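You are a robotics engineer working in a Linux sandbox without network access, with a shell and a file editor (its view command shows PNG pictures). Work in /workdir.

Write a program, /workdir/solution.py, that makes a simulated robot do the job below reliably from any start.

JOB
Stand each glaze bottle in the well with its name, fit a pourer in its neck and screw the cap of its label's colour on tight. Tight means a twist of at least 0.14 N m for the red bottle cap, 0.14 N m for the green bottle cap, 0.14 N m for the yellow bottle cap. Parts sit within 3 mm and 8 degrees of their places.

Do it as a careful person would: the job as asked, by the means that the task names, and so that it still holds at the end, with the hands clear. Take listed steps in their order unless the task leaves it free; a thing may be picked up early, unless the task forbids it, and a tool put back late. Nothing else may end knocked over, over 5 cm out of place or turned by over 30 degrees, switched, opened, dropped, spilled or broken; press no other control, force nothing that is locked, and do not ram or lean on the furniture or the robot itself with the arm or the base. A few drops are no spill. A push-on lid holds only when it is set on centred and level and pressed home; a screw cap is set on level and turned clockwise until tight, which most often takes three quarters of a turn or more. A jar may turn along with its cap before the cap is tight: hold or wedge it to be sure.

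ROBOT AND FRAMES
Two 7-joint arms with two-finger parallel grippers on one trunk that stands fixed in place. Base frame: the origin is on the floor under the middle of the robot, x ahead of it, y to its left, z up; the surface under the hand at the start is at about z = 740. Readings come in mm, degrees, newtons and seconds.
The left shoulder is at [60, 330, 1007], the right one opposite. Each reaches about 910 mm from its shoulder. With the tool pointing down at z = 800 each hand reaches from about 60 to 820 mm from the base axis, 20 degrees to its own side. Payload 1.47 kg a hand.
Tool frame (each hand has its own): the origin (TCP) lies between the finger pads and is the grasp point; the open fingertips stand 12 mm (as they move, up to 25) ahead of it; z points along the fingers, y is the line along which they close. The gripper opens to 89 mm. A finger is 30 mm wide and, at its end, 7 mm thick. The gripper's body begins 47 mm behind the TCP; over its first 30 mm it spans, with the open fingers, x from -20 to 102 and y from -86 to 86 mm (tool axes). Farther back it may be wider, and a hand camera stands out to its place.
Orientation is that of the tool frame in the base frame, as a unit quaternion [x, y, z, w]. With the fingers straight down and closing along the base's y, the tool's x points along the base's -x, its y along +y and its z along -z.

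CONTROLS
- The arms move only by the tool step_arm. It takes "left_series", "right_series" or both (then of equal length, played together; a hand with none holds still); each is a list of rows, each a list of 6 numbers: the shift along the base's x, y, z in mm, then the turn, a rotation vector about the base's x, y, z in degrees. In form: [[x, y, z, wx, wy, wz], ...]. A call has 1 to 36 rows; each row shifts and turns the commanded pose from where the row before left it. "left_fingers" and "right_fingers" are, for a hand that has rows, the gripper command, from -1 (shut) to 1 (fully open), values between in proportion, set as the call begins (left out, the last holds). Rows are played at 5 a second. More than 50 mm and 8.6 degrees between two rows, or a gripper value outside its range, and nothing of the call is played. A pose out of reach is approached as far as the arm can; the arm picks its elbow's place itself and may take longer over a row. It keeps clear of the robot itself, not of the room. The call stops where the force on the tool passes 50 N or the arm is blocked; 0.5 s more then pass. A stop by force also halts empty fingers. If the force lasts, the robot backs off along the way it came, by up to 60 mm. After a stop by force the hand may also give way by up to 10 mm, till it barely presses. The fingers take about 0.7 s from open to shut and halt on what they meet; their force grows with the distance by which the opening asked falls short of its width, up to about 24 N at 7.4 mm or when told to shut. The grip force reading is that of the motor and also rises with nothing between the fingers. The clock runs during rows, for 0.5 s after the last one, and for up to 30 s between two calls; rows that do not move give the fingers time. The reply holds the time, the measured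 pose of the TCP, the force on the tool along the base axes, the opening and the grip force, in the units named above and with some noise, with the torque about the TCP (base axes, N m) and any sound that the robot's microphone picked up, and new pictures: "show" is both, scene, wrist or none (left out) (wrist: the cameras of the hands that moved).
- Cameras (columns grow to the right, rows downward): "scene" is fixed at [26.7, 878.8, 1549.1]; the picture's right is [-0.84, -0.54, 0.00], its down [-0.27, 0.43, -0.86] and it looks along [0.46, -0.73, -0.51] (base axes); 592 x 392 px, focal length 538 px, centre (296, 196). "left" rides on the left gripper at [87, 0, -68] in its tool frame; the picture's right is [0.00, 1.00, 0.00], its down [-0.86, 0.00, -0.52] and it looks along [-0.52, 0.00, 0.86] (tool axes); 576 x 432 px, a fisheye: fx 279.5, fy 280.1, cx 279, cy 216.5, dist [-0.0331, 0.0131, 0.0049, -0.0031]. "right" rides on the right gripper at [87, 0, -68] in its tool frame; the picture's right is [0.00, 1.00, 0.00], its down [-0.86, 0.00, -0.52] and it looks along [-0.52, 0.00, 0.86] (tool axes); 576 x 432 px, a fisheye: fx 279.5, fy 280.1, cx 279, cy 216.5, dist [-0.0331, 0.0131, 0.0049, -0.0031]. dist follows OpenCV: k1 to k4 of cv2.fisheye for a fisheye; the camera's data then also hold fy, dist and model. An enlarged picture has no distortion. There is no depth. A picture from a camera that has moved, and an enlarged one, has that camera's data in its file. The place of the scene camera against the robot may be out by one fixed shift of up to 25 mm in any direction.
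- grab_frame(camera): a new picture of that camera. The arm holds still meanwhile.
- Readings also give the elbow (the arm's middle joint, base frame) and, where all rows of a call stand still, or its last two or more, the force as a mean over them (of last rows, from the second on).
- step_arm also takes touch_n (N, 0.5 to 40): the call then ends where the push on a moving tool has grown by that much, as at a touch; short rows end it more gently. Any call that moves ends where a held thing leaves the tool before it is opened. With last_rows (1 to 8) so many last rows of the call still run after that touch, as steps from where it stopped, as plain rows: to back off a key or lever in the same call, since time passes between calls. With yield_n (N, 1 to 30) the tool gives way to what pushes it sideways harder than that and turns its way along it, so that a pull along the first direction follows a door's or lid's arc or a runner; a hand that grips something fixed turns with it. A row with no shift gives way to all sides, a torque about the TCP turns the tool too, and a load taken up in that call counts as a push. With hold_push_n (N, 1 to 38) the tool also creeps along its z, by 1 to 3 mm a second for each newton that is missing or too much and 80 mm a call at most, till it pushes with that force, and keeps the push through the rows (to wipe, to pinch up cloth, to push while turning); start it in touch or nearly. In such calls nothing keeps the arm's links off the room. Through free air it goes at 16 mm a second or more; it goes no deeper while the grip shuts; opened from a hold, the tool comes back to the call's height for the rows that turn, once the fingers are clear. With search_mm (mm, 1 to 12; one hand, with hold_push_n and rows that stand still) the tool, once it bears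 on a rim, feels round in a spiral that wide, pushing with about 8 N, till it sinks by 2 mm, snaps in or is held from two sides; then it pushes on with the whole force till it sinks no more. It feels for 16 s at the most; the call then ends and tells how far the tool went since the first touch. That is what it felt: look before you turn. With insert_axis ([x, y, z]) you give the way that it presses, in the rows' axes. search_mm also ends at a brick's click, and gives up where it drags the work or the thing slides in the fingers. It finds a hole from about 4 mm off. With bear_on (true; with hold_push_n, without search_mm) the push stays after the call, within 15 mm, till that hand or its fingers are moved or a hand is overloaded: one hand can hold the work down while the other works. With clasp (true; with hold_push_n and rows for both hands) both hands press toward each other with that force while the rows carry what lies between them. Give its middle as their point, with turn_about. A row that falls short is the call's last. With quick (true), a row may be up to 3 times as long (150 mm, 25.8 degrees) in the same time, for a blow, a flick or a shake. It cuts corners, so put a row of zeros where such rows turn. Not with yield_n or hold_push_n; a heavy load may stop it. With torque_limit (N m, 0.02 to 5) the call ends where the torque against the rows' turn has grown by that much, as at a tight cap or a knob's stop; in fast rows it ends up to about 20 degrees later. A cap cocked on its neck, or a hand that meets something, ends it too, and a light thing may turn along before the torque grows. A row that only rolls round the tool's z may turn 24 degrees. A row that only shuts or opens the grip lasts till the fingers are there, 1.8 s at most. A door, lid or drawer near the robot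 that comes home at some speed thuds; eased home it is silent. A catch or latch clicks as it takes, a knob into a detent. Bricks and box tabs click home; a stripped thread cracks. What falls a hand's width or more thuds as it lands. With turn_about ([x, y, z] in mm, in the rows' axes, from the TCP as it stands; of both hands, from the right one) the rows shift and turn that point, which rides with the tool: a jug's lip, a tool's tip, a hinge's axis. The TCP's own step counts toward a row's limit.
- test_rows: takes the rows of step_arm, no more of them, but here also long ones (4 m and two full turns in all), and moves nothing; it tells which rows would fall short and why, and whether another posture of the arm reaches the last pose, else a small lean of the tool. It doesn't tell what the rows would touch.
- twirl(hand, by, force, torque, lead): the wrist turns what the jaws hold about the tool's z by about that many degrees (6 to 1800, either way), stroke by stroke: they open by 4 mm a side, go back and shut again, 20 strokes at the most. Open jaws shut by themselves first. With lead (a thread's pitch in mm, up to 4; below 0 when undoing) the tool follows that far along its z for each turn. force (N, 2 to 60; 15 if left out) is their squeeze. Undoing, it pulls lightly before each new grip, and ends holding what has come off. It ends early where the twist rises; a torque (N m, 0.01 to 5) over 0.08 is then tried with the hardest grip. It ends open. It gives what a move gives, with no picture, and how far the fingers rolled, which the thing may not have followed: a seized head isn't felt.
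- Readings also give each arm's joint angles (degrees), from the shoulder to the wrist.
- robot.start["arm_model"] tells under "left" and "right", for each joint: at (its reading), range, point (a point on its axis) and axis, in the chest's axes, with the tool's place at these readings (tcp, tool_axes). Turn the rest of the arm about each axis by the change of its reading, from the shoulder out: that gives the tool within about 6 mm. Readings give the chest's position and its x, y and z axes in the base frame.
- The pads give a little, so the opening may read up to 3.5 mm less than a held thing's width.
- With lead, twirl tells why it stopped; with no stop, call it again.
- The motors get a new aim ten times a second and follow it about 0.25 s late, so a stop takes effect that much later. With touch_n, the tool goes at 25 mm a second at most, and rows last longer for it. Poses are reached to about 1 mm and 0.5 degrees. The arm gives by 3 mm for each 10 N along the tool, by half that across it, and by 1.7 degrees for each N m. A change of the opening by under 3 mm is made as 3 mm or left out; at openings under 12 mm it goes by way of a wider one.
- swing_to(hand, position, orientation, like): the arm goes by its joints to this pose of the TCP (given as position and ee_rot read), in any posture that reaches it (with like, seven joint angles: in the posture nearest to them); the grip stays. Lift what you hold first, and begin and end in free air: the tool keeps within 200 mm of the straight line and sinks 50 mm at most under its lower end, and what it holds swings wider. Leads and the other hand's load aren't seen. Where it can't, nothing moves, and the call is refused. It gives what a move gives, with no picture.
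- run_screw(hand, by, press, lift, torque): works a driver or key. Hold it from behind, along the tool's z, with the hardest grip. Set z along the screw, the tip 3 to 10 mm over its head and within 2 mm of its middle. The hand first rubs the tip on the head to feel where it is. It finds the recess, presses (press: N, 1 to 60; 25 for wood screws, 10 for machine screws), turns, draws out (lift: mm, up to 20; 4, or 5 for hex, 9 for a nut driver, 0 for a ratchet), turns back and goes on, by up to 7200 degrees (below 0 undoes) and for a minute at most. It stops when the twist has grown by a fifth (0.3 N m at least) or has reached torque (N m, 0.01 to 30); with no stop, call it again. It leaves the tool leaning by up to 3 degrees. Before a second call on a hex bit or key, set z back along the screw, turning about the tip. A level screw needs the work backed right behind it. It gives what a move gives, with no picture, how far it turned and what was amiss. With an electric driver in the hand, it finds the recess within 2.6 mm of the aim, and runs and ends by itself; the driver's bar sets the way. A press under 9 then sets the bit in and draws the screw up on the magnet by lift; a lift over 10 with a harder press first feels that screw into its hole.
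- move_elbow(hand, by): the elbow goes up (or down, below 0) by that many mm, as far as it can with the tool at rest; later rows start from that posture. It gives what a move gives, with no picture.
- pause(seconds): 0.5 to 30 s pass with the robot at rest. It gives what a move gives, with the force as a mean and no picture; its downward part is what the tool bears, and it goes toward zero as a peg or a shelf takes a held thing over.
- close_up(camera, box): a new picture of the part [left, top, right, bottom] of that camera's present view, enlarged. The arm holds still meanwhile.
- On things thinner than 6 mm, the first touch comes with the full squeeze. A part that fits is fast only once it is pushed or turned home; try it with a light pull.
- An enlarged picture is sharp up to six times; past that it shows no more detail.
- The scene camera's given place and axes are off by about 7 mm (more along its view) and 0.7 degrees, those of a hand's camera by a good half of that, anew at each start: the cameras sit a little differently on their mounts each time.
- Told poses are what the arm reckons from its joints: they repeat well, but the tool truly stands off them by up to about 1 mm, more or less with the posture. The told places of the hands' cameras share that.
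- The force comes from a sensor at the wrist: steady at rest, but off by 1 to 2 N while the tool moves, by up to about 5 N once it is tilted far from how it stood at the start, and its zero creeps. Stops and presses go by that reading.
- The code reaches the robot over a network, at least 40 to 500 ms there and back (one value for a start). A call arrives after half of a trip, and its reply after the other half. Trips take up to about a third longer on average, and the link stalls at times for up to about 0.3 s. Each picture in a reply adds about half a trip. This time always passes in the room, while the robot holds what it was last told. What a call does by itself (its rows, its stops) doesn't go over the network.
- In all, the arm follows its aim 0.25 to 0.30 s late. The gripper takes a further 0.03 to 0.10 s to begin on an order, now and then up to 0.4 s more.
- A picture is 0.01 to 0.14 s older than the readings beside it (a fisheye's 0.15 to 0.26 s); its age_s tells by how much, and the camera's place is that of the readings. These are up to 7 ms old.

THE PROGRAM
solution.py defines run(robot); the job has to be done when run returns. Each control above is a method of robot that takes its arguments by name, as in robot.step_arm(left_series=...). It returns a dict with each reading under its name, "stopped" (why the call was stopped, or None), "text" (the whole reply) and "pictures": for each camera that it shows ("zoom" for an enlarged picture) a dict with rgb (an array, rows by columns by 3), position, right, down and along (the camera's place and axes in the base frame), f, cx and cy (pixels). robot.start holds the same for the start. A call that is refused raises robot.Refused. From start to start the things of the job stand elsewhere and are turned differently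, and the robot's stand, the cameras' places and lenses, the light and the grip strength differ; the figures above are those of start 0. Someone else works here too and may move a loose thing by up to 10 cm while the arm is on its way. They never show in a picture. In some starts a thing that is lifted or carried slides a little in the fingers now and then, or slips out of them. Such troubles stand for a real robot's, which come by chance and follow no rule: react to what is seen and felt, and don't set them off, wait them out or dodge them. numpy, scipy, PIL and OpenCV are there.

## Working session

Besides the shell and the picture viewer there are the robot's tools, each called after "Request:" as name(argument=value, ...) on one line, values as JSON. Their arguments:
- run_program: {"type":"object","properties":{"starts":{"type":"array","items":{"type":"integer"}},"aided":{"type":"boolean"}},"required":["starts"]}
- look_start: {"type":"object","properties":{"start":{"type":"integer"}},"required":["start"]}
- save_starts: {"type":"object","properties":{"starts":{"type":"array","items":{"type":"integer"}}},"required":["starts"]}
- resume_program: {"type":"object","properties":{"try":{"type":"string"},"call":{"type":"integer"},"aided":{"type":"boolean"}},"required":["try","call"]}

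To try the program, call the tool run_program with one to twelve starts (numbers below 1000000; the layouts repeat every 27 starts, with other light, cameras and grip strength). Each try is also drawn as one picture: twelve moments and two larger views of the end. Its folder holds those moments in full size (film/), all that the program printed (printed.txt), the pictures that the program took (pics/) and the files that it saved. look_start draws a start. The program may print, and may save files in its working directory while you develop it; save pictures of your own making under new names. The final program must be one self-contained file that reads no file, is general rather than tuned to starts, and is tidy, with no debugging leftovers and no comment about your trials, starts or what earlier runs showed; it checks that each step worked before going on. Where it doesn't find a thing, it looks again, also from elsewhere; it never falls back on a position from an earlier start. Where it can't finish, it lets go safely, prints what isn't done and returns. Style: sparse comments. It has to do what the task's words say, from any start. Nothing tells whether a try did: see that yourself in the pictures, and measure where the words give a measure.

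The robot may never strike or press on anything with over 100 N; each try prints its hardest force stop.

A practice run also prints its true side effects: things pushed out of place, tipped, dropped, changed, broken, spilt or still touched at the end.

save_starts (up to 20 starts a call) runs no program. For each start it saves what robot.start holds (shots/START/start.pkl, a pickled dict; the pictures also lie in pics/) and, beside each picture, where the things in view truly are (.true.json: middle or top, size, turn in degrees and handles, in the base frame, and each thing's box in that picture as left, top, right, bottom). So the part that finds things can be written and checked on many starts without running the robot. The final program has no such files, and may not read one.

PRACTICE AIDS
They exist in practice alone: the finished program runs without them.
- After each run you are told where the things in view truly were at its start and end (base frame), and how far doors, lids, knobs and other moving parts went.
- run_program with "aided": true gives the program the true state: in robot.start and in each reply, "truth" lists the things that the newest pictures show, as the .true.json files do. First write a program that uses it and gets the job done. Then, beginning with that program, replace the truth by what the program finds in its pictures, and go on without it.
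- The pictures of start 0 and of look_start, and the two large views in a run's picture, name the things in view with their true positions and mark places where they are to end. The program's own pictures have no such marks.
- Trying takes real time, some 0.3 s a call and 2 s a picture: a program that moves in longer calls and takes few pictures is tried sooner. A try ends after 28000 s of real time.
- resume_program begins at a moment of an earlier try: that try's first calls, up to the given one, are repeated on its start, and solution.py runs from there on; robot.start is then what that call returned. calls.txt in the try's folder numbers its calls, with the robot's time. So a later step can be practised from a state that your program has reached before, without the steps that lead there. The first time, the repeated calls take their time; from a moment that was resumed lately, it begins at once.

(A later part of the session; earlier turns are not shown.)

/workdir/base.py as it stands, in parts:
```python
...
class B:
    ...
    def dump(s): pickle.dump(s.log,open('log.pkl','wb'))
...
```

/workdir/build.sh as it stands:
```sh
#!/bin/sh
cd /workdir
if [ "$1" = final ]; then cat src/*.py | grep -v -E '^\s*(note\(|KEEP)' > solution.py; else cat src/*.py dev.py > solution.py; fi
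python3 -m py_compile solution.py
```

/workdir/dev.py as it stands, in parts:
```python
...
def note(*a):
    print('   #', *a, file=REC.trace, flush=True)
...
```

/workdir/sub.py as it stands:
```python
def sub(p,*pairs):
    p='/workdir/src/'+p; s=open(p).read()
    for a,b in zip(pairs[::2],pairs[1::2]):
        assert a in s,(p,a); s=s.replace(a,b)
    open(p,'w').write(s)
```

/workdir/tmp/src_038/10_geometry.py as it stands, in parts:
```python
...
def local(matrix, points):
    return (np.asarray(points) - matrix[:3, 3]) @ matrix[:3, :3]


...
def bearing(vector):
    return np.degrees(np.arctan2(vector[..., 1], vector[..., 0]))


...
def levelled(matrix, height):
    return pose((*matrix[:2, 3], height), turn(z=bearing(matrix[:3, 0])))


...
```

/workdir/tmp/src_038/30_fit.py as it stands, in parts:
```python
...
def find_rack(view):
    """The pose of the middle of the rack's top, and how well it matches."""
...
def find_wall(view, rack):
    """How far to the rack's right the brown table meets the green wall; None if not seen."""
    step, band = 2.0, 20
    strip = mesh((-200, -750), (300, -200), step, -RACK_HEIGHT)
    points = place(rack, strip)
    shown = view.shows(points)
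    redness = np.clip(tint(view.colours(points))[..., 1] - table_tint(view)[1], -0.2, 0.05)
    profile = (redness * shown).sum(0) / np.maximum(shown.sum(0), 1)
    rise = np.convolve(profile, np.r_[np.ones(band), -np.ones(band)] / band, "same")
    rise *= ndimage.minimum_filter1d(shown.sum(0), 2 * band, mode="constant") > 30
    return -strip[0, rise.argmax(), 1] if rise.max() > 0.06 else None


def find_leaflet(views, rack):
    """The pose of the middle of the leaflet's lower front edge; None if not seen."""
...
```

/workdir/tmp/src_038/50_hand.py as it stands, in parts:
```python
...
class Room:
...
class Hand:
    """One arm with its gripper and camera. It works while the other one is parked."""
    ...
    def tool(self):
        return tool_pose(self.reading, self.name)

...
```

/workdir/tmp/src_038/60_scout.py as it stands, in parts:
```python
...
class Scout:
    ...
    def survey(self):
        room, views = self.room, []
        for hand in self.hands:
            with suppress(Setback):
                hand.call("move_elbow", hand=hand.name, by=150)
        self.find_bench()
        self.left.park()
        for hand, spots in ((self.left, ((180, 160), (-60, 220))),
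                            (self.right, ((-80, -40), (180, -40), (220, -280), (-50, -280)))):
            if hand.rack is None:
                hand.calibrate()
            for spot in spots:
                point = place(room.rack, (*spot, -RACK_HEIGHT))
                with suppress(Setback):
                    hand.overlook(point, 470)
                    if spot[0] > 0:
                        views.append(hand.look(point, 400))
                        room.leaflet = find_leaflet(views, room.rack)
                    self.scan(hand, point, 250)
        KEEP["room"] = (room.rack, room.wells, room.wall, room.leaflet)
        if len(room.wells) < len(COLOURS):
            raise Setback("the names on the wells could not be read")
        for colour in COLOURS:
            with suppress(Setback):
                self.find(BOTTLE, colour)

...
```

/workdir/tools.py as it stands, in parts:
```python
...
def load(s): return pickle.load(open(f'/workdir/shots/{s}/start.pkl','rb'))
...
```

```bash
cd /workdir && cat > tmp/d2.py <<'E'
import os
os.environ['OMP_NUM_THREADS']=os.environ['OPENBLAS_NUM_THREADS']='1'
import lib
from lib import *
lib.note=lambda *a:None
lib.KEEP={}
ROOMS=pickle.load(open('/workdir/tmp/rooms.pkl','rb'))
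class R: pass
def one(n):
    r=R(); r.start=S=load(n)
    room=Room(); L,Rr=hands=[Hand(r,k,room) for k in ('left','right')]
    out=dict(n=n,pos=[h.tool[:3,3] for h in hands],q=[h.joints for h in hands],elbow=[S[h.name+'_elbow'] for h in hands],eye=[h.first_view.eye for h in hands])
    f=[find_rack(h.first_view) for h in (Rr,L)]
    out['racks']=f
    rack=levelled(max(f,key=lambda a:a[1])[0],786)
    out['walls']=[find_wall(h.first_view,rack) for h in (Rr,L)]
    out['rack']=rack
    return out
if __name__=='__main__':
    import multiprocessing as mp
    ns=sorted(int(d) for d in os.listdir('shots'))
    O=mp.Pool(2).map(one,ns); pickle.dump(O,open('tmp/starts.pkl','wb'))
    print({k:(tuple(v[0][:2,3].round().astype(int).tolist()),int(v[2])) for k,v in sorted(ROOMS.items())})
    for k in (0,1):
        P=np.array([o['pos'][k] for o in O]); print('pos',np.percentile(P,(0,5,50,95,100),axis=0).round().tolist())
        P=np.array([o['q'][k] for o in O]); print('q',np.percentile(P,(0,5,50,95,100),axis=0).round().tolist())
    W=np.array([[w or np.nan for w in o['walls']] for o in O]); print(np.nanpercentile(W,(0,5,50,95,100),axis=0).T, np.isnan(W).sum(0))
    for o in O:
        ws=o['walls']; sh=[a[1] for a in o['racks']]
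        if any(w and abs(w-422)>14 for w in ws) or not any(ws) or max(sh)<.85 or o['pos'][1][1]-o['rack'][1,3]<-300:
            print(o['n'],o['n']%27,[w and int(w) for w in ws],np.round(sh,2),'R',o['pos'][1].round(),'rel',(o['pos'][1][:2]-o['rack'][:2,3]).round(),'L',o['pos'][0].round(),'yaw',round(bearing(o['rack'][:3,0]),1))
E
time PYTHONPATH=.:$PYTHONPATH python3 tmp/d2.py
```

```text
{1: ((524, -166), 414), 4: ((575, -65), 420), 5: ((575, -116), 418), 7: ((575, -65), 430), 8: ((576, -166), 416), 9: ((576, -114), 426), 10: ((575, -65), 416), 11: ((525, -215), 416), 13: ((525, -165), 426), 14: ((525, -114), 422), 15: ((624, -114), 418), 16: ((576, -66), 408), 17: ((525, -64), 418), 18: ((525, -65), 418), 19: ((625, -165), 420), 20: ((575, -65), 422), 22: ((675, -165), 424), 23: ((575, -215), 422), 24: ((575, -65), 418), 25: ((575, -65), 414), 26: ((575, -65), 418)}
pos [[352.0, -35.0, 973.0], [368.0, -10.0, 995.0], [434.0, 124.0, 1056.0], [486.0, 262.0, 1097.0], [577.0, 619.0, 1103.0]]
q [[-38.0, -36.0, -97.0, 80.0, -33.0, 65.0, -169.0], [25.0, -29.0, -58.0, 95.0, -22.0, 68.0, -154.0], [40.0, -13.0, -13.0, 116.0, -3.0, 78.0, -146.0], [78.0, 8.0, 11.0, 125.0, 1.0, 85.0, -137.0], [119.0, 22.0, 25.0, 128.0, 4.0, 89.0, 145.0]]
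pos [[223.0, -574.0, 993.0], [359.0, -445.0, 1002.0], [421.0, -230.0, 1051.0], [525.0, -133.0, 1103.0], [592.0, -103.0, 1174.0]]
q [[-89.0, -53.0, -89.0, 96.0, -42.0, 69.0, -163.0], [-68.0, -44.0, -67.0, 105.0, -35.0, 72.0, -158.0], [71.0, -29.0, -41.0, 120.0, -18.0, 82.0, -139.0], [91.0, -11.0, 53.0, 128.0, 25.0, 94.0, 156.0], [109.0, 38.0, 98.0, 134.0, 30.0, 100.0, 159.0]]
[[288.  411.9 418.  426.1 432. ]
 [392.  402.  416.  434.  446. ]] [1 3]
1 1 [420, 404] [0.98 1.  ] R [ 460. -393. 1041.] rel [ -67. -232.] L [462.  34. 973.] yaw 0.1
13 13 [426, 444] [1.   0.99] R [ 396. -240. 1095.] rel [-124.  -75.] L [ 434.  162. 1017.] yaw -0.3
22 22 [424, 426] [0.83 0.72] R [ 385. -353. 1103.] rel [-289. -182.] L [ 387.   57. 1062.] yaw 0.2
33 6 [418, 392] [0.98 0.98] R [ 419. -197. 1029.] rel [-169. -132.] L [ 413.  210. 1090.] yaw 0.2
35 8 [418, 406] [0.98 0.99] R [ 392. -246. 1075.] rel [-180.  -80.] L [ 454.   89. 1026.] yaw -0.3
502 16 [288, 426] [0.9  0.99] R [ 292. -510. 1174.] rel [-280. -443.] L [ 440.  262. 1013.] yaw -0.4
1000 1 [None, 438] [0.71 1.  ] R [ 223. -574. 1068.] rel [-295. -412.] L [ 486.   80. 1041.] yaw -0.5
1003 4 [424, 402] [1.   0.97] R [ 424. -184. 1028.] rel [-149. -115.] L [ 366.  140. 1089.] yaw -1.0
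1006 7 [424, 402] [0.99 1.  ] R [ 429. -239. 1055.] rel [-151. -176.] L [493. 206. 997.] yaw -0.2
1009 10 [416, 406] [1. 1.] R [ 416. -201. 1060.] rel [-159. -138.] L [ 449.  113. 1056.] yaw -0.4
1010 11 [418, 406] [1. 1.] R [ 362. -289. 1103.] rel [-160.  -74.] L [ 462.  -19. 1061.] yaw -0.0
1013 14 [420, 398] [1. 1.] R [ 412. -212. 1049.] rel [-111.  -97.] L [ 441.  140. 1035.] yaw -0.2
1021 22 [418, 406] [0.92 0.82] R [ 443. -319. 1054.] rel [-233. -153.] L [ 460.   52. 1012.] yaw -0.1
1024 25 [422, 406] [0.96 0.95] R [ 403. -228. 1087.] rel [-171. -162.] L [ 370.  129. 1091.] yaw 0.2
1027 1 [414, 440] [1. 1.] R [ 388. -252. 1103.] rel [-140.  -88.] L [ 458.   71. 1038.] yaw -0.7
1028 2 [348, 414] [0.2  0.96] R [ 252. -552. 1060.] rel [-325. -387.] L [ 369.  130. 1090.] yaw -0.4
1033 7 [424, 400] [0.95 0.98] R [ 420. -195. 1030.] rel [-152. -132.] L [468. 215. 995.] yaw -0.1
1045 19 [414, 398] [0.92 0.91] R [ 397. -238. 1054.] rel [-228.  -72.] L [454.  89. 995.] yaw -0.3
1050 24 [430, 406] [1.   0.99] R [ 445. -128. 1004.] rel [-124.  -68.] L [ 477.  273. 1008.] yaw 0.0
1052 26 [420, 400] [0.98 0.95] R [ 362. -151. 1092.] rel [-213.  -81.] L [ 428.  175. 1012.] yaw -0.5
1053 0 [418, 404] [0.99 1.  ] R [ 431. -315. 1003.] rel [ -91. -251.] L [ 456.   77. 1046.] yaw -0.3
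1062 9 [418, 446] [1.   0.99] R [ 406. -222. 1086.] rel [-167. -105.] L [447. 121. 994.] yaw -0.2
1065 12 [422, 404] [0.99 1.  ] R [ 350. -174. 1102.] rel [-224. -112.] L [ 442.  138. 1052.] yaw 0.1
1072 19 [418, 406] [1.   0.94] R [ 404. -285. 1103.] rel [-222. -127.] L [ 448.  116. 1007.] yaw -0.6
1076 23 [424, 402] [1. 1.] R [ 406. -496. 1063.] rel [-170. -276.] L [ 390.  -29. 1062.] yaw -0.3
1077 24 [422, 440] [1.   0.99] R [ 442. -135. 1038.] rel [-126.  -74.] L [ 475.  244. 1002.] yaw 0.1
1081 1 [416, 404] [0.97 1.  ] R [ 565. -348.  996.] rel [  43. -186.] L [506.  89. 998.] yaw 0.0
1083 3 [420, 406] [1. 1.] R [ 401. -230. 1059.] rel [-120. -115.] L [ 378.  102. 1098.] yaw 0.0
1084 4 [430, 402] [1. 1.] R [ 406. -222. 1039.] rel [-160. -158.] L [ 447.  120. 1020.] yaw 0.1
1089 9 [420, 404] [0.96 0.99] R [ 424. -186. 1078.] rel [-162.  -72.] L [ 429.  175. 1020.] yaw 0.2
1090 10 [418, 404] [1.   0.97] R [ 559. -334. 1016.] rel [ -22. -267.] L [ 447.  119. 1024.] yaw -0.3
1094 14 [424, 406] [1. 1.] R [ 399. -235. 1103.] rel [-123. -116.] L [ 385.   71. 1079.] yaw -0.5
1095 15 [422, 404] [0.96 0.97] R [ 443. -273. 1011.] rel [-188. -159.] L [ 450.  108. 1017.] yaw -0.0
1096 16 [418, 406] [1.   0.98] R [ 451. -103. 1010.] rel [-121.  -40.] L [ 475.  286. 1008.] yaw -0.3
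1098 18 [422, 404] [0.99 0.97] R [ 369. -129. 1075.] rel [-150.  -63.] L [ 374.  116. 1082.] yaw 0.4
real	0m24.915s
user	0m40.867s
sys	0m2.664s
```

```bash
cd /workdir && cat > tmp/d3.py <<'E'
import pickle,numpy as np
np.set_printoptions(precision=0,suppress=True,linewidth=200)
O=pickle.load(open('tmp/starts.pkl','rb'))
for o in O:
    l,r=o['q']; 
    if abs(l[2])>65 or l[6]>0 or abs(r[2])>72 or r[6]>0 or o['pos'][1][1]-o['rack'][1,3]<-260:
        print(o['n'],'L',o['pos'][0],l,'R',o['pos'][1],r,'el',np.array(o['elbow'][1]),'wall y',round(o['rack'][1,3]-420))
E
python3 tmp/d3.py; python3 - <<'E'
import cv2,numpy as np
ims=[cv2.resize(cv2.imread(f'/workdir/shots/{n}/pics/000_{c}.png'),(480,340)) for n in (1000,1028) for c in ('scene','right')]
cv2.imwrite('/workdir/tmp/a.png',np.vstack([np.hstack(ims[:2]),np.hstack(ims[2:])]))
E
```

```text
1 L [462.  34. 973.] [  22.    6.   15.  110.   -2.   65. -142.] R [ 460. -393. 1041.] [-61. -21.  44. 119.  15.  77. 158.] el [  58. -251. 1294.] wall y -581
2 L [ 432.  165. 1057.] [  40.  -14.  -14.  117.   -4.   77. -153.] R [ 566. -335. 1025.] [ 109.  -39.  -86.   98.  -39.   86. -153.] el [ 168. -484. 1238.] wall y -584
6 L [577. 279. 996.] [ 119.  -32.  -97.  100.  -33.   78. -151.] R [ 443. -131. 1022.] [  54.  -10.  -25.  117.   -4.   72. -149.] el [  76. -345. 1304.] wall y -487
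9 L [ 382.   88. 1095.] [  38.  -14.   -1.  111.   -0.   84. -143.] R [ 525. -258. 1004.] [ -77.   26.   98.  111.  -28.   75. -150.] el [ 139. -439. 1273.] wall y -540
11 L [ 522.  -30. 1017.] [  30.   22.   11.   80.   -4.   78. -140.] R [ 459. -413.  993.] [-77. -25.  56. 125.  22.  71. 150.] el [  79. -223. 1284.] wall y -635
12 L [ 442.  139. 1062.] [  52.  -11.  -23.  112.   -4.   78. -150.] R [ 439. -304. 1026.] [-65. -37.  53. 125.  29.  81. 157.] el [  33. -174. 1259.] wall y -483
21 L [ 368.  131. 1075.] [  59.  -24.  -21.  120.   -8.   82. -139.] R [ 568. -349. 1011.] [ 108.  -42.  -86.  100.  -42.   85. -153.] el [ 168. -496. 1229.] wall y -541
22 L [ 387.   57. 1062.] [  36.  -10.    3.  112.    1.   78. -141.] R [ 385. -353. 1103.] [-64. -42.  38. 120.  25.  94. 149.] el [  16. -167. 1252.] wall y -591
23 L [ 390.  -34. 1093.] [  43.    3.    5.   93.   -0.   84. -132.] R [ 472. -450. 1101.] [-63. -13.  41. 105.   8.  85. 156.] el [  79. -291. 1302.] wall y -636
38 L [ 390.   42. 1054.] [  33.   -8.    8.  112.    1.   77. -140.] R [ 398. -434. 1056.] [-62. -31.  35. 126.  17.  82. 146.] el [  32. -214. 1280.] wall y -636
502 L [ 440.  262. 1013.] [  75.  -33.  -53.  126.  -26.   77. -147.] R [ 292. -510. 1174.] [-46. -31.   5. 111.   3. 100. 139.] el [ -11. -250. 1285.] wall y -486
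1000 L [ 486.   80. 1041.] [  19.    3.   12.  101.   -1.   76. -149.] R [ 223. -574. 1068.] [-56. -36.  -0. 132.  -0.  84. 124.] el [ -14. -222. 1274.] wall y -583
1001 L [ 382.   87. 1077.] [  49.  -15.  -11.  114.   -3.   81. -140.] R [ 517. -338. 1026.] [-89. -26.  75. 111.  26.  78. 158.] el [ 108. -214. 1277.] wall y -586
1006 L [493. 206. 997.] [ 104.  -30.  -75.  116.  -30.   75. -140.] R [ 429. -239. 1055.] [  65.  -27.  -41.  121.  -18.   80. -150.] el [  50. -434. 1286.] wall y -483
1014 L [ 388.   49. 1098.] [  38.   -9.    2.  105.    0.   84. -140.] R [ 560. -335. 1011.] [ 107.  -37.  -87.  102.  -37.   82. -154.] el [ 160. -482. 1243.] wall y -534
1026 L [437. 151. 994.] [  40.  -11.  -13.  124.   -3.   67. -152.] R [ 592. -297. 1000.] [ -60.   38.   84.   96.  -38.   82. -151.] el [ 199. -462. 1235.] wall y -483
1028 L [ 369.  130. 1090.] [  61.  -23.  -22.  118.   -9.   84. -139.] R [ 252. -552. 1060.] [-41. -37.  -6. 134.  -4.  83. 135.] el [ -44. -247. 1273.] wall y -585
1029 L [ 379.   98. 1080.] [  50.  -17.  -12.  115.   -4.   81. -141.] R [ 554. -298. 1002.] [ 108.  -34.  -88.  105.  -35.   79. -151.] el [ 161. -466. 1252.] wall y -535
1034 L [ 386.   69. 1075.] [  40.  -12.   -1.  112.   -0.   80. -141.] R [ 479. -445. 1035.] [-62. -12.  42. 115.   8.  74. 158.] el [  80. -294. 1302.] wall y -584
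1037 L [ 463.    3. 1027.] [  29.    8.   11.   98.   -2.   75. -140.] R [ 427. -477. 1020.] [-79. -25.  48. 124.  19.  75. 141.] el [  80. -230. 1287.] wall y -635
1041 L [ 453.   98. 1031.] [  27.   -4.    3.  111.    0.   73. -150.] R [ 427. -322. 1029.] [-65. -40.  50. 126.  30.  82. 154.] el [  29. -167. 1254.] wall y -538
1047 L [ 488.  619. 1032.] [ -8.   8. -28.  98.   4.  75. 143.] R [ 379. -266. 1094.] [  74.  -44.  -40.  122.  -27.   94. -139.] el [  44. -508. 1245.] wall y -538
1048 L [ 463.    8. 1084.] [  25.    8.   15.   88.   -2.   84. -140.] R [ 422. -440. 1091.] [-72. -28.  42. 115.  18.  87. 145.] el [  61. -220. 1284.] wall y -586
1049 L [461. -32. 973.] [  32.   14.   11.   99.   -3.   68. -136.] R [ 426. -397. 1045.] [-68. -32.  45. 124.  22.  81. 149.] el [  47. -201. 1275.] wall y -633
1053 L [ 456.   77. 1046.] [  29.   -2.    4.  106.    0.   76. -148.] R [ 431. -315. 1003.] [-58. -34.  49. 130.  26.  75. 159.] el [  22. -196. 1270.] wall y -484
1061 L [ 459.   62. 1022.] [  29.    0.    5.  107.   -0.   72. -146.] R [ 398. -356. 1042.] [-62. -41.  42. 129.  26.  84. 149.] el [  16. -170. 1254.] wall y -587
1068 L [ 378.  103. 1096.] [  51.  -17.  -13.  113.   -4.   84. -141.] R [ 427. -321. 1023.] [-65. -40.  51. 127.  30.  82. 153.] el [  30. -166. 1254.] wall y -535
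1070 L [ 480.  235. 1012.] [  91.  -28.  -66.  118.  -26.   76. -145.] R [ 402. -230. 1095.] [  56.  -28.  -30.  118.  -13.   87. -150.] el [  26. -425. 1287.] wall y -487
1074 L [ 392.  554. 1090.] [-38. -15.   3. 112.   1.  83. 145.] R [ 484. -332. 1040.] [-76. -28.  62. 115.  25.  80. 158.] el [  77. -205. 1276.] wall y -536
1076 L [ 390.  -29. 1062.] [  43.    2.    4.   99.   -0.   79. -133.] R [ 406. -496. 1063.] [-68. -23.  34. 120.  13.  80. 142.] el [  58. -248. 1293.] wall y -640
1077 L [ 475.  244. 1002.] [  89.  -30.  -65.  120.  -28.   75. -145.] R [ 442. -135. 1038.] [  55.  -11.  -26.  116.   -5.   74. -149.] el [  74. -351. 1304.] wall y -481
1080 L [ 440.  143. 1007.] [  40.  -10.  -13.  121.   -2.   69. -152.] R [ 444. -296. 1034.] [-64. -36.  54. 123.  28.  82. 159.] el [  34. -180. 1263.] wall y -486
1081 L [506.  89. 998.] [   5.    7.   25.  105.   -3.   69. -149.] R [ 565. -348.  996.] [ 107.  -40.  -88.  103.  -40.   82. -153.] el [ 164. -493. 1233.] wall y -582
1088 L [ 390.   33. 1074.] [  33.   -7.    9.  107.    1.   80. -139.] R [ 490. -425. 1063.] [-86. -20.  63. 109.  18.  81. 152.] el [ 101. -249. 1290.] wall y -581
1090 L [ 447.  119. 1024.] [  42.   -7.  -13.  115.   -2.   72. -150.] R [ 559. -334. 1016.] [ 105.  -30.  -89.  102.  -31.   79. -158.] el [ 150. -459. 1260.] wall y -487
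1091 L [ 463.  -10. 1040.] [  31.   10.   10.   94.   -2.   77. -139.] R [ 425. -479. 1053.] [-66. -21.  36. 119.  13.  78. 146.] el [  61. -256. 1295.] wall y -634
```

View /workdir/tmp/a.png

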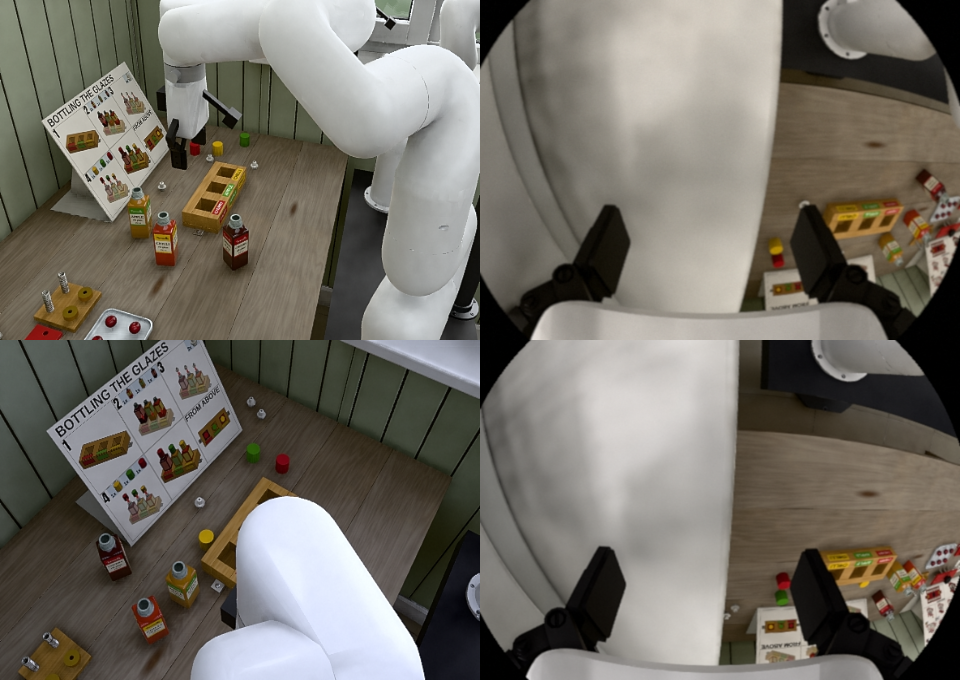

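```bash
cd /workdir && cat > tmp/p.py <<'E'
from sub import sub
sub('30_fit.py','''    return -strip[0, rise.argmax(), 1] if rise.max() > 0.06 else None
''','''    wall = -strip[0, rise.argmax(), 1]
    behind_sill = wall + local(rack, view.eye)[1] < 100
    return wall if rise.max() > 0.06 and not behind_sill else None
''')
sub('60_scout.py','''                        room.leaflet = find_leaflet(views, room.rack)
''','''                        room.leaflet = find_leaflet(views, room.rack)
                        room.wall = find_wall(views[-1], room.rack) or room.wall
                        note("wall", room.wall, find_wall(views[-1], room.rack), local(room.rack, views[-1].eye))
''')
E
PYTHONPATH=.:$PYTHONPATH python3 tmp/p.py; cat exp.sh; cat dev.py; PYTHONPATH=.:$PYTHONPATH python3 tmp/d2.py | grep -E "None|^\[\[|^ \["; python3 - <<'E'
import pickle,numpy as np
O=pickle.load(open('/workdir/tmp/starts.pkl','rb'))
for o in O:
    t=np.median([p['rack'][:2,3] for p in O if p['n']%27==o['n']%27],0)
    for r,s in o['racks']:
        e=np.linalg.norm(r[:2,3]-t)
        if e>16 or s<.85: print(o['n'],round(s,2),round(e))
E
```

```text
#!/bin/sh
cd /workdir; cat src/*.py $1 dev.py > solution.py; python3 -m py_compile solution.py


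import pickle, time
class Recorder:
    def __init__(s, robot):
        s._r = robot; s.start = robot.start; s.Refused = robot.Refused; s.last = robot.start; s.log = []; s.n = 0
        s.trace = open('trace.txt', 'w')
    def __getattr__(s, name):
        def call(**k):
            try: r = getattr(s._r, name)(**k)
            except s.Refused as e:
                print('REFUSED', name, k, e, file=s.trace); raise
            s.n += 1
            if 'left_position' in r:
                s.last = r; h = k.get('hand') or ('left' if 'left_series' in k else 'right' if 'right_series' in k else s.h); s.h = h
                o = {a: b for a, b in k.items() if a not in ('hand', 'position', 'orientation', 'like', 'seconds') and 'series' not in a}
                extra = r['text'].split('clock:')[0].strip().replace('\n', ' / ') + ' '.join(l for l in r['text'].split('chest axes')[-1].split('\n')[1:])
                extra += ' '.join(l for l in r['text'].split('clock:')[-1].split('\n') if 'sound' in l)
                print(s.n, name, h[0], o, r['clock'], r[h + '_position'], 'F', r.get(h + '_wrist_force'), 'M', r[h + '_moment'], 'w', r[h + '_width'], 'q', np.round(r[h + '_joint angles']).astype(int).tolist(), extra, file=s.trace, flush=True)
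            if r.get('pictures'):
                pics = {a: dict(p, rgb=None, call=s.n) for a, p in r['pictures'].items()}
                s.log.append((name, k.get('camera'), dict(s.last, pictures=pics, truth=r.get('truth'))))
                print(s.n, name, k, file=s.trace)
            return r
        return call
    h = 'right'
def note(*a):
    print('   #', *a, file=REC.trace, flush=True)
_run = run
def run(robot):
    global REC
    np.set_printoptions(precision=2, suppress=True, linewidth=200)
    REC = Recorder(robot)
    try: _run(REC)
    finally: pickle.dump(dict(log=REC.log, start=robot.start, keep=KEEP), open('log.pkl', 'wb'))
KEEP = {}
[[408.  413.7 418.  426.3 432. ]
 [392.  402.  416.  434.  446. ]] [3 3]
502 16 [None, 426] [0.9  0.99] R [ 292. -510. 1174.] rel [-280. -443.] L [ 440.  262. 1013.] yaw -0.4
1000 1 [None, 438] [0.71 1.  ] R [ 223. -574. 1068.] rel [-295. -412.] L [ 486.   80. 1041.] yaw -0.5
1028 2 [None, 414] [0.2  0.96] R [ 252. -552. 1060.] rel [-325. -387.] L [ 369.  130. 1090.] yaw -0.4
22 0.83 6
22 0.72 2
1000 0.71 10
1020 0.84 2
1021 0.82 8
1026 0.2 58
1028 0.2 279
1047 0.22 33
1074 0.89 83
```

```bash
cd /workdir && ./build.sh && echo ok
```

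```text
ok
```

Request:
run_program(starts=[502,1000,1028,1047,1074,1026,1090,1001])

```text
start 502: the program ran to its end; ended at 870 s after 439 calls; force stops 0; side effects: none; picture: runs/045_start502/film.png
truly, at the start (base frame, mm): cherry glaze bottle middle [744.0, 220.0, 804.0], turned 147.0 degrees; white pourer middle [678.0, -316.0, 752.0], turned -31.0 degrees; apple glaze bottle middle [647.0, 185.0, 804.0], turned 65.0 degrees; white pourer middle [678.0, -85.0, 752.0], turned -128.0 degrees; chilli glaze bottle middle [567.0, 220.0, 804.0], turned 67.0 degrees; white pourer middle [773.0, -208.0, 752.0], turned -21.0 degrees; red bottle cap middle [749.0, 31.0, 757.0], turned -138.0 degrees; green bottle cap middle [637.0, -415.0, 757.0], turned 101.0 degrees; yellow bottle cap middle [700.0, -230.0, 757.0], turned -133.0 degrees; ripe cherry middle [583.0, 388.0, 754.0], turned -115.0 degrees; ripe cherry middle [583.0, 441.0, 754.0], turned 178.0 degrees; ripe cherry middle [637.0, 390.0, 754.0], turned 44.0 degrees; shallow cherry dish middle [610.0, 440.0, 746.0], turned -90.0 degrees; ripe cherry middle [637.0, 439.0, 754.0], turned -23.0 degrees; ripe cherry middle [584.0, 493.0, 754.0], turned 111.0 degrees; brass thumb nut middle [723.0, 352.0, 759.0], turned -90.0 degrees
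truly, at the end (base frame, mm): cherry glaze bottle middle [575.0, 15.0, 816.0], turned 90.0 degrees; white pourer middle [574.0, 15.0, 883.0], turned 16.0 degrees; apple glaze bottle middle [575.0, -65.0, 816.0], turned 1.0 degrees; white pourer middle [574.0, -144.0, 883.0], turned -129.0 degrees; chilli glaze bottle middle [574.0, -144.0, 816.0], turned 90.0 degrees; white pourer middle [575.0, -64.0, 883.0], turned 1.0 degrees; red bottle cap middle [575.0, 15.0, 883.0], turned -139.0 degrees; green bottle cap middle [575.0, -65.0, 883.0], turned 140.0 degrees; yellow bottle cap middle [574.0, -144.0, 883.0], turned -118.0 degrees; ripe cherry middle [583.0, 388.0, 754.0], turned -115.0 degrees; ripe cherry middle [583.0, 441.0, 754.0], turned 178.0 degrees; ripe cherry middle [637.0, 390.0, 754.0], turned 44.0 degrees; ripe cherry middle [584.0, 493.0, 754.0], turned 111.0 degrees; shallow cherry dish middle [610.0, 440.0, 746.0], turned -90.0 degrees; ripe cherry middle [637.0, 439.0, 754.0], turned -23.0 degrees
cherry: the white pourer is not where it was

start 1000: the program ran to its end; ended at 875 s after 448 calls; force stops 0; side effects: none; picture: runs/045_start1000/film.png
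truly, at the start (base frame, mm): cherry glaze bottle middle [400.0, 39.0, 804.0], turned -38.0 degrees; white pourer middle [469.0, -361.0, 752.0], turned 20.0 degrees; apple glaze bottle middle [664.0, 18.0, 804.0], turned 105.0 degrees; white pourer middle [698.0, -164.0, 752.0], turned -43.0 degrees; chilli glaze bottle middle [561.0, 83.0, 804.0], turned 103.0 degrees; white pourer middle [618.0, -351.0, 752.0], turned -141.0 degrees; red bottle cap middle [685.0, -385.0, 757.0], turned 109.0 degrees; green bottle cap middle [543.0, -491.0, 757.0], turned -155.0 degrees; yellow bottle cap middle [612.0, -407.0, 757.0], turned -27.0 degrees; ripe cherry middle [533.0, 288.0, 754.0], turned -115.0 degrees; ripe cherry middle [587.0, 290.0, 754.0], turned 44.0 degrees; brass thumb nut middle [673.0, 252.0, 759.0], turned -90.0 degrees; ripe cherry middle [533.0, 341.0, 754.0], turned 178.0 degrees; coil spring middle [725.0, 252.0, 777.0], turned -90.0 degrees; ripe cherry middle [587.0, 339.0, 754.0], turned -23.0 degrees; shallow cherry dish middle [560.0, 340.0, 746.0], turned -90.0 degrees
truly, at the end (base frame, mm): cherry glaze bottle middle [525.0, -85.0, 816.0], turned -92.0 degrees; white pourer middle [525.0, -245.0, 883.0], turned 37.0 degrees; apple glaze bottle middle [525.0, -165.0, 816.0], turned 2.0 degrees; white pourer middle [525.0, -165.0, 883.0], turned 156.0 degrees; chilli glaze bottle middle [525.0, -245.0, 816.0], turned 92.0 degrees; white pourer middle [525.0, -85.0, 883.0], turned -68.0 degrees; red bottle cap middle [525.0, -85.0, 883.0], turned 160.0 degrees; green bottle cap middle [525.0, -165.0, 883.0], turned -168.0 degrees; yellow bottle cap middle [525.0, -245.0, 883.0], turned 5.0 degrees; ripe cherry middle [533.0, 288.0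, 754.0], turned -115.0 degrees; ripe cherry middle [533.0, 341.0, 754.0], turned 178.0 degrees; ripe cherry middle [534.0, 393.0, 754.0], turned 111.0 degrees; shallow cherry dish middle [560.0, 340.0, 746.0], turned -90.0 degrees; ripe cherry middle [587.0, 290.0, 754.0], turned 44.0 degrees; ripe cherry middle [587.0, 339.0, 754.0], turned -23.0 degrees; ripe cherry middle [586.0, 390.0, 754.0], turned -90.0 degrees
apple: the white pourer left the fingers

start 1028: the program ran to its end; ended at 920 s after 439 calls; force stops 0; side effects: none; picture: runs/045_start1028/film.png
truly, at the start (base frame, mm): cherry glaze bottle middle [779.0, 61.0, 804.0], turned -122.0 degrees; white pourer middle [795.0, -503.0, 752.0], turned 20.0 degrees; apple glaze bottle middle [621.0, 26.0, 804.0], turned -85.0 degrees; white pourer middle [748.0, -481.0, 752.0], turned -135.0 degrees; chilli glaze bottle middle [631.0, 117.0, 804.0], turned 63.0 degrees; white pourer middle [726.0, -167.0, 752.0], turned 150.0 degrees; red bottle cap middle [614.0, -368.0, 757.0], turned 106.0 degrees; green bottle cap middle [694.0, -355.0, 757.0], turned 89.0 degrees; yellow bottle cap middle [652.0, -95.0, 757.0], turned 88.0 degrees; ripe cherry middle [583.0, 288.0, 754.0], turned -115.0 degrees; ripe cherry middle [583.0, 341.0, 754.0], turned 178.0 degrees
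truly, at the end (base frame, mm): cherry glaze bottle middle [575.0, -85.0, 816.0], turned -179.0 degrees; white pourer middle [575.0, -245.0, 883.0], turned 98.0 degrees; apple glaze bottle middle [575.0, -164.0, 816.0], turned -89.0 degrees; white pourer middle [575.0, -85.0, 883.0], turned 167.0 degrees; chilli glaze bottle middle [575.0, -245.0, 816.0], turned 92.0 degrees; red bottle cap middle [575.0, -85.0, 883.0], turned 138.0 degrees; green bottle cap middle [575.0, -164.0, 883.0], turned 121.0 degrees; yellow bottle cap middle [575.0, -245.0, 883.0], turned 90.0 degrees; ripe cherry middle [583.0, 288.0, 754.0], turned -115.0 degrees; ripe cherry middle [583.0, 341.0, 754.0], turned 178.0 degrees; ripe cherry middle [584.0, 393.0, 754.0], turned 111.0 degrees; shallow cherry dish middle [610.0, 340.0, 746.0], turned -90.0 degrees; ripe cherry middle [637.0, 290.0, 754.0], turned 44.0 degrees; ripe cherry middle [637.0, 339.0, 754.0], turned -23.0 degrees; ripe cherry middle [636.0, 390.0, 754.0], turned -90.0 degrees
chilli: the yellow bottle left the fingers

start 1047: the program ran to its end; ended at 922 s after 407 calls; force stops 0; side effects: none; picture: runs/045_start1047/film.png
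truly, at the start (base frame, mm): cherry glaze bottle middle [785.0, 157.0, 804.0], turned 93.0 degrees; white pourer middle [525.0, -165.0, 752.0], turned -83.0 degrees; apple glaze bottle middle [562.0, 121.0, 804.0], turned 140.0 degrees; white pourer middle [780.0, -68.0, 752.0], turned -5.0 degrees; chilli glaze bottle middle [683.0, 41.0, 804.0], turned -60.0 degrees; white pourer middle [666.0, -331.0, 752.0], turned 86.0 degrees; red bottle cap middle [522.0, -367.0, 757.0], turned 124.0 degrees; green bottle cap middle [724.0, -97.0, 757.0], turned -61.0 degrees; yellow bottle cap middle [637.0, -435.0, 757.0], turned 15.0 degrees; ripe cherry middle [634.0, 443.0, 754.0], turned 111.0 degrees; ripe cherry middle [685.0, 440.0, 754.0], turned -90.0 degrees; ripe cherry middle [633.0, 391.0, 754.0], turned 178.0 degrees; red punch head middle [775.0, 510.0, 778.0], turned -90.0 degrees; shallow cherry dish middle [660.0, 390.0, 746.0], turned -90.0 degrees; ripe cherry middle [687.0, 389.0, 754.0], turned -23.0 degrees; ripe cherry middle [633.0, 338.0, 754.0], turned -115.0 degrees
truly, at the end (base frame, mm): cherry glaze bottle middle [625.0, -35.0, 816.0], turned 0.0 degrees; white pourer middle [625.0, -195.0, 883.0], turned -124.0 degrees; apple glaze bottle middle [625.0, -115.0, 816.0], turned -179.0 degrees; white pourer middle [625.0, -115.0, 883.0], turned -2.0 degrees; chilli glaze bottle middle [625.0, -195.0, 816.0], turned -88.0 degrees; red bottle cap middle [625.0, -35.0, 883.0], turned 154.0 degrees; green bottle cap middle [625.0, -115.0, 883.0], turned -59.0 degrees; yellow bottle cap middle [625.0, -195.0, 883.0], turned -13.0 degrees; ripe cherry middle [633.0, 338.0, 754.0], turned -115.0 degrees; ripe cherry middle [633.0, 391.0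, 754.0], turned 178.0 degrees; ripe cherry middle [634.0, 443.0, 754.0], turned 111.0 degrees

start 1074: the program ran to its end; ended at 859 s after 409 calls; force stops 0; side effects: none; picture: runs/045_start1074/film.png
truly, at the start (base frame, mm): cherry glaze bottle middle [785.0, 157.0, 804.0], turned 93.0 degrees; white pourer middle [525.0, -165.0, 752.0], turned -83.0 degrees; apple glaze bottle middle [563.0, 121.0, 804.0], turned 140.0 degrees; chilli glaze bottle middle [683.0, 40.0, 804.0], turned -60.0 degrees; white pourer middle [666.0, -331.0, 752.0], turned 86.0 degrees; red bottle cap middle [521.0, -368.0, 757.0], turned 124.0 degrees; green bottle cap middle [723.0, -97.0, 757.0], turned -61.0 degrees; yellow bottle cap middle [637.0, -435.0, 757.0], turned 15.0 degrees; ripe cherry middle [634.0, 443.0, 754.0], turned 111.0 degrees; ripe cherry middle [633.0, 390.0, 754.0], turned 178.0 degrees
truly, at the end (base frame, mm): cherry glaze bottle middle [625.0, -35.0, 816.0], turned 2.0 degrees; white pourer middle [624.0, -195.0, 883.0], turned -130.0 degrees; apple glaze bottle middle [625.0, -115.0, 816.0], turned -180.0 degrees; chilli glaze bottle middle [625.0, -195.0, 816.0], turned -88.0 degrees; white pourer middle [625.0, -35.0, 883.0], turned 103.0 degrees; red bottle cap middle [625.0, -35.0, 883.0], turned 153.0 degrees; green bottle cap middle [625.0, -115.0, 883.0], turned -60.0 degrees; yellow bottle cap middle [625.0, -195.0, 883.0], turned -13.0 degrees; ripe cherry middle [633.0, 338.0, 754.0], turned -115.0 degrees; ripe cherry middle [633.0, 390.0, 754.0], turned 178.0 degrees; ripe cherry middle [634.0, 443.0, 754.0], turned 111.0 degrees

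start 1026: the program ran to its end; ended at 854 s after 443 calls; force stops 0; side effects: none; picture: runs/045_start1026/film.png
truly, at the start (base frame, mm): cherry glaze bottle middle [606.0, 185.0, 804.0], turned -16.0 degrees; white pourer middle [699.0, -72.0, 752.0], turned -61.0 degrees; apple glaze bottle middle [419.0, -77.0, 804.0], turned 162.0 degrees; white pourer middle [712.0, -209.0, 752.0], turned -163.0 degrees; chilli glaze bottle middle [712.0, -137.0, 804.0], turned -55.0 degrees; white pourer middle [525.0, -323.0, 752.0], turned 59.0 degrees; red bottle cap middle [636.0, -312.0, 757.0], turned -153.0 degrees; green bottle cap middle [785.0, -327.0, 757.0], turned 59.0 degrees; yellow bottle cap middle [624.0, -162.0, 757.0], turned 22.0 degrees; ripe cherry middle [533.0, 388.0, 754.0], turned -115.0 degrees; ripe cherry middle [587.0, 390.0, 754.0], turned 44.0 degrees; brass thumb nut middle [673.0, 352.0, 759.0], turned -90.0 degrees; ripe cherry middle [533.0, 441.0, 754.0], turned 178.0 degrees; shallow cherry dish middle [560.0, 440.0, 746.0], turned -90.0 degrees; ripe cherry middle [587.0, 439.0, 754.0], turned -23.0 degrees; bottling leaflet middle [872.0, -53.0, 873.0], turned -90.0 degrees
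truly, at the end (base frame, mm): cherry glaze bottle middle [525.0, 16.0, 816.0], turned 0.0 degrees; apple glaze bottle middle [525.0, -65.0, 816.0], turned -180.0 degrees; white pourer middle [525.0, -66.0, 883.0], turned -135.0 degrees; chilli glaze bottle middle [526.0, -144.0, 816.0], turned -89.0 degrees; white pourer middle [525.0, -144.0, 883.0], turned 27.0 degrees; red bottle cap middle [525.0, 16.0, 883.0], turned -106.0 degrees; green bottle cap middle [525.0, -65.0, 883.0], turned 90.0 degrees; yellow bottle cap middle [526.0, -144.0, 883.0], turned 23.0 degrees; ripe cherry middle [533.0, 388.0, 754.0], turned -115.0 degrees; ripe cherry middle [533.0, 441.0, 754.0], turned 178.0 degrees; ripe cherry middle [587.0, 390.0, 754.0], turned 44.0 degrees; ripe cherry middle [534.0, 493.0, 754.0], turned 111.0 degrees; shallow cherry dish middle [560.0, 440.0, 746.0], turned -90.0 degrees; ripe cherry middle [587.0, 439.0, 754.0], turned -23.0 degrees; ripe cherry middle [585.0, 490.0, 754.0], turned -90.0 degrees
apple: the green bottle left the fingers

start 1090: the program ran to its end; ended at 843 s after 418 calls; force stops 0; side effects: none; picture: runs/045_start1090/film.png
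truly, at the start (base frame, mm): cherry glaze bottle middle [582.0, 192.0, 804.0], turned -154.0 degrees; white pourer middle [473.0, -125.0, 752.0], turned 71.0 degrees; apple glaze bottle middle [478.0, 166.0, 804.0], turned -23.0 degrees; white pourer middle [673.0, -20.0, 752.0], turned 27.0 degrees; chilli glaze bottle middle [718.0, 41.0, 804.0], turned -101.0 degrees; white pourer middle [699.0, -240.0, 752.0], turned -139.0 degrees; red bottle cap middle [725.0, -297.0, 757.0], turned -147.0 degrees; green bottle cap middle [743.0, -427.0, 757.0], turned -38.0 degrees; yellow bottle cap middle [810.0, -391.0, 757.0], turned 98.0 degrees; ripe cherry middle [583.0, 388.0, 754.0], turned -115.0 degrees; ripe cherry middle [637.0, 389.0, 754.0], turned 44.0 degrees; ripe cherry middle [583.0, 440.0, 754.0], turned 178.0 degrees; brass thumb nut middle [723.0, 352.0, 759.0], turned -90.0 degrees
truly, at the end (base frame, mm): cherry glaze bottle middle [575.0, 15.0, 816.0], turned 92.0 degrees; white pourer middle [574.0, -146.0, 883.0], turned 27.0 degrees; apple glaze bottle middle [575.0, -65.0, 816.0], turned -88.0 degrees; white pourer middle [575.0, -64.0, 883.0], turned 29.0 degrees; chilli glaze bottle middle [575.0, -146.0, 816.0], turned -90.0 degrees; white pourer middle [576.0, 15.0, 883.0], turned -106.0 degrees; red bottle cap middle [575.0, 15.0, 883.0], turned -115.0 degrees; green bottle cap middle [575.0, -65.0, 883.0], turned -51.0 degrees; yellow bottle cap middle [575.0, -146.0, 883.0], turned -7.0 degrees; ripe cherry middle [583.0, 388.0, 754.0], turned -115.0 degrees; ripe cherry middle [583.0, 440.0, 754.0], turned 178.0 degrees; ripe cherry middle [637.0, 389.0, 754.0], turned 44.0 degrees; ripe cherry middle [584.0, 493.0, 754.0],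 turned 111.0 degrees; shallow cherry dish middle [610.0, 440.0, 746.0], turned -90.0 degrees; ripe cherry middle [637.0, 439.0, 754.0], turned -23.0 degrees

start 1001: the program ran to its end; ended at 829 s after 425 calls; force stops 0; side effects: none; picture: runs/045_start1001/film.png
truly, at the start (base frame, mm): cherry glaze bottle middle [779.0, 61.0, 804.0], turned -122.0 degrees; white pourer middle [795.0, -504.0, 752.0], turned 20.0 degrees; apple glaze bottle middle [621.0, 26.0, 804.0], turned -85.0 degrees; white pourer middle [747.0, -481.0, 752.0], turned -135.0 degrees; chilli glaze bottle middle [631.0, 117.0, 804.0], turned 63.0 degrees; white pourer middle [726.0, -167.0, 752.0], turned 150.0 degrees; red bottle cap middle [614.0, -368.0, 757.0], turned 106.0 degrees; green bottle cap middle [693.0, -355.0, 757.0], turned 89.0 degrees; yellow bottle cap middle [652.0, -95.0, 757.0], turned 88.0 degrees; bottling leaflet middle [873.0, -208.0, 873.0], turned -94.0 degrees; ripe cherry middle [583.0, 288.0, 754.0], turned -115.0 degrees
truly, at the end (base frame, mm): cherry glaze bottle middle [575.0, -85.0, 816.0], turned -179.0 degrees; white pourer middle [575.0, -85.0, 883.0], turned 110.0 degrees; apple glaze bottle middle [575.0, -165.0, 816.0], turned 1.0 degrees; white pourer middle [575.0, -164.0, 883.0], turned 153.0 degrees; chilli glaze bottle middle [575.0, -245.0, 816.0], turned 1.0 degrees; red bottle cap middle [575.0, -85.0, 883.0], turned 138.0 degrees; green bottle cap middle [575.0, -165.0, 883.0], turned 121.0 degrees; yellow bottle cap middle [575.0, -245.0, 883.0], turned 90.0 degrees; ripe cherry middle [583.0, 288.0, 754.0], turned -115.0 degrees; ripe cherry middle [583.0, 340.0, 754.0], turned 178.0 degrees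; ripe cherry middle [584.0, 393.0, 754.0], turned 111.0 degrees; shallow cherry dish middle [610.0, 340.0, 746.0], turned -90.0 degrees; ripe cherry middle [637.0, 289.0, 754.0], turned 44.0 degrees; ripe cherry middle [637.0, 339.0, 754.0], turned -23.0 degrees; ripe cherry middle [636.0, 390.0, 754.0], turned -90.0 degrees
```

```bash
cd /workdir && for s in 502 1000 1028 1047 1074 1026 1090 1001; do echo "== $s"; grep -E "# (wall|bench|calib)" runs/045_start$s/trace.txt | tr -s ' ' | cut -c1-70 | tr '\n' '|'; echo; done; for s in 1000 1028; do grep -v -E "close_up|pause|confirm" runs/045_start$s/trace.txt | head -12 | cut -c1-200; done
```

```text
== 502
 # bench 0.9 [578.83 -71.21 784.31] None| # bench 0.99 [572.62 -66.27 786.31] 426.0| # calib left 5 0.96 [574.14 -65.18 786.04] [-0.03 -0.06 -0.07]| # wall 426.0 None [180.82 160.39 423.56]| # calib right 5 0.93 [573.54 -65.23 785.31] [ 0.02 -0.01 -0.09]| # wall 416.0 416.0 [180.48 -39.15 423.42]| # wall 422.0 422.0 [ 220.8 -279.07 423.46]|
== 1000
 # bench 0.71 [ 521.31 -170.99 787.9 ] None| # bench 1.0 [ 518.36 -162.66 793.82] 438.0| # calib left 5 0.97 [ 524.18 -165.45 785.66] [-0.01 -0.03 -0.15]| # wall 438.0 None [179.97 160.42 423.8 ]| # calib right 5 0.96 [ 524.97 -165.18 785.61] [-0.02 -0.05 0.01]| # wall 420.0 420.0 [179.14 -40.68 424.33]| # wall 424.0 424.0 [ 219.48 -279.83 424.22]|
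== 1028
 # bench 0.2 [708.03 81.09 784.74] None| # bench 0.96 [ 577.19 -165.2 785.11] 414.0| # calib left 5 0.97 [ 574.7 -164.71 786.29] [-0.01 -0.04 -0.08]| # wall 414.0 None [180.31 159.89 423.68]| # calib right 5 0.97 [ 574.64 -164.41 786.3 ] [ 0.03 -0.03 0.09]| # wall 420.0 420.0 [180.32 -40.12 424.34]| # wall 424.0 424.0 [ 220.11 -280.17 423.72]|
== 1047
 # bench 1.0 [ 619.54 -117.85 785.26] 422.0| # calib left 5 0.95 [ 624.59 -114.85 786.44] [-0.08 0. 0.02]| # wall 422.0 None [179.92 160.25 423.67]| # calib right 5 0.97 [ 624.58 -115.1 785.62] [-0.04 -0.02 0.15]| # wall 420.0 420.0 [180.15 -40.13 424.16]| # wall 426.0 426.0 [ 220.85 -279.95 423.96]|
== 1074
 # bench 0.97 [ 622.43 -115.8 784.47] 418.0| # calib left 5 0.96 [ 624.39 -115.01 785.66] [ 0. 0.03 -0.06]| # wall 418.0 None [180.47 159.81 423.91]| # calib right 5 0.97 [ 624.95 -115.11 785.5 ] [-0.01 -0.06 0.17]| # wall 420.0 420.0 [179.88 -40.18 423.69]| # wall 424.0 424.0 [ 219.7 -280.5 423.92]|
== 1026
 # bench 0.2 [469.18 -73.66 792.44] None| # bench 0.98 [526.32 -63.23 780.46] 420.0| # calib left 5 0.98 [524.45 -65.2 786.17] [-0.07 -0.09 -0.06]| # wall 420.0 None [180.49 160.7 423.73]| # calib right 5 0.96 [525.19 -65.63 785.91] [-0.03 -0.01 -0. ]| # wall 418.0 418.0 [180.24 -39.32 423.77]| # wall 424.0 424.0 [ 220.71 -278.05 423.66]|
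== 1090
 # bench 1.0 [580.91 -66.83 777.47] 418.0| # calib left 5 0.98 [574.81 -64.98 786.23] [-0.03 -0.08 -0.03]| # wall 418.0 None [179.67 160.35 423.7 ]| # calib right 5 0.93 [574.79 -63.77 786.48] [ 0.02 -0.09 0.25]| # wall 422.0 422.0 [180.07 -39.7 423.9 ]| # wall 426.0 426.0 [ 220.38 -279.68 423.61]|
== 1001
 # bench 0.99 [ 575.12 -165.58 790.1 ] 422.0| # calib left 5 0.96 [ 574.62 -165.12 785.68] [-0.13 -0.03 0.07]| # wall 422.0 None [180.07 159.91 423.91]| # calib right 5 0.94 [ 575.58 -165.69 785.68] [-0.07 -0.03 0.1 ]| # wall 420.0 420.0 [180.55 -39.34 423.98]| # wall 426.0 426.0 [ 220. -278.94 423.73]|
1 move_elbow l {'by': 150} 0.9 [486.1, 80.1, 1040.8] F [0.1, -0.1, 0.1] M [0.0, 0.01, 0.0] w 88.9 q [19, 3, 12, 101, -1, 76, -149] 
2 move_elbow r {'by': 150} 1.9 [223.1, -574.5, 1067.5] F [-0.1, -0.1, 0.1] M [0.01, -0.01, 0.0] w 88.9 q [-56, -36, 0, 132, 0, 84, 124] 
   # bench 0.71 [ 521.31 -170.99  787.9 ] None
   # bench 1.0 [ 518.36 -162.66  793.82] 438.0
   # way 0 1
3 swing_to l {} 6.3 [358.2, 303.6, 1080.1] F [0.2, -0.1, 0.0] M [0.01, 0.02, 0.0] w 88.9 q [4, -35, 1, 129, 0, 85, 0] 
   # way 0 1
4 swing_to r {} 9.6 [359.1, -304.1, 1079.7] F [-0.4, 0.4, -0.5] M [-0.06, -0.05, 0.01] w 88.9 q [24, -36, -13, 129, -8, 86, 8] 
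   # way 0 1
5 swing_to l {} 13.3 [509.4, -153.5, 945.0] F [-0.1, 0.0, -0.1] M [-0.01, -0.01, 0.0] w 88.9 q [46, 42, 2, 61, -2, 78, -124] 
   # way 4 2
8 swing_to l {} 18.3 [458.7, 144.5, 984.8] F [0.2, 0.0, -0.1] M [0.01, 0.03, 0.0] w 88.9 q [28, -6, -3, 121, 0, 65, 0] 
1 move_elbow l {'by': 150} 1.1 [369.5, 129.5, 1090.2] F [-0.1, -0.1, -0.1] M [0.02, -0.02, 0.0] w 88.8 q [61, -23, -22, 118, -9, 84, -139] 
2 move_elbow r {'by': 150} 2.2 [252.0, -552.3, 1059.9] F [0.0, -0.1, 0.0] M [0.02, 0.0, 0.0] w 88.8 q [-41, -37, -6, 134, -4, 83, 135] 
   # bench 0.2 [708.03  81.09 784.74] None
   # bench 0.96 [ 577.19 -165.2   785.11] 414.0
   # way 0 1
3 swing_to l {} 6.3 [358.6, 304.1, 1079.6] F [0.3, 0.1, 0.1] M [-0.02, 0.05, 0.01] w 88.8 q [5, -35, 0, 130, 0, 85, 0] 
   # way 0 1
4 swing_to r {} 10.0 [359.1, -304.0, 1079.8] F [-0.2, 0.0, 0.0] M [0.0, -0.03, 0.01] w 88.8 q [23, -36, -12, 129, -8, 86, 8] 
   # way 0 1
5 swing_to l {} 13.9 [536.9, -126.6, 945.0] F [0.2, 0.3, 0.1] M [-0.04, 0.03, 0.01] w 88.8 q [41, 42, 4, 61, -3, 77, -124] 
   # way 0 1
8 swing_to l {} 19.5 [488.6, -176.9, 945.3] F [0.3, 0.1, 0.2] M [-0.02, 0.04, 0.0] w 88.8 q [50, 36, 0, 71, 0, 68, 6] 
```

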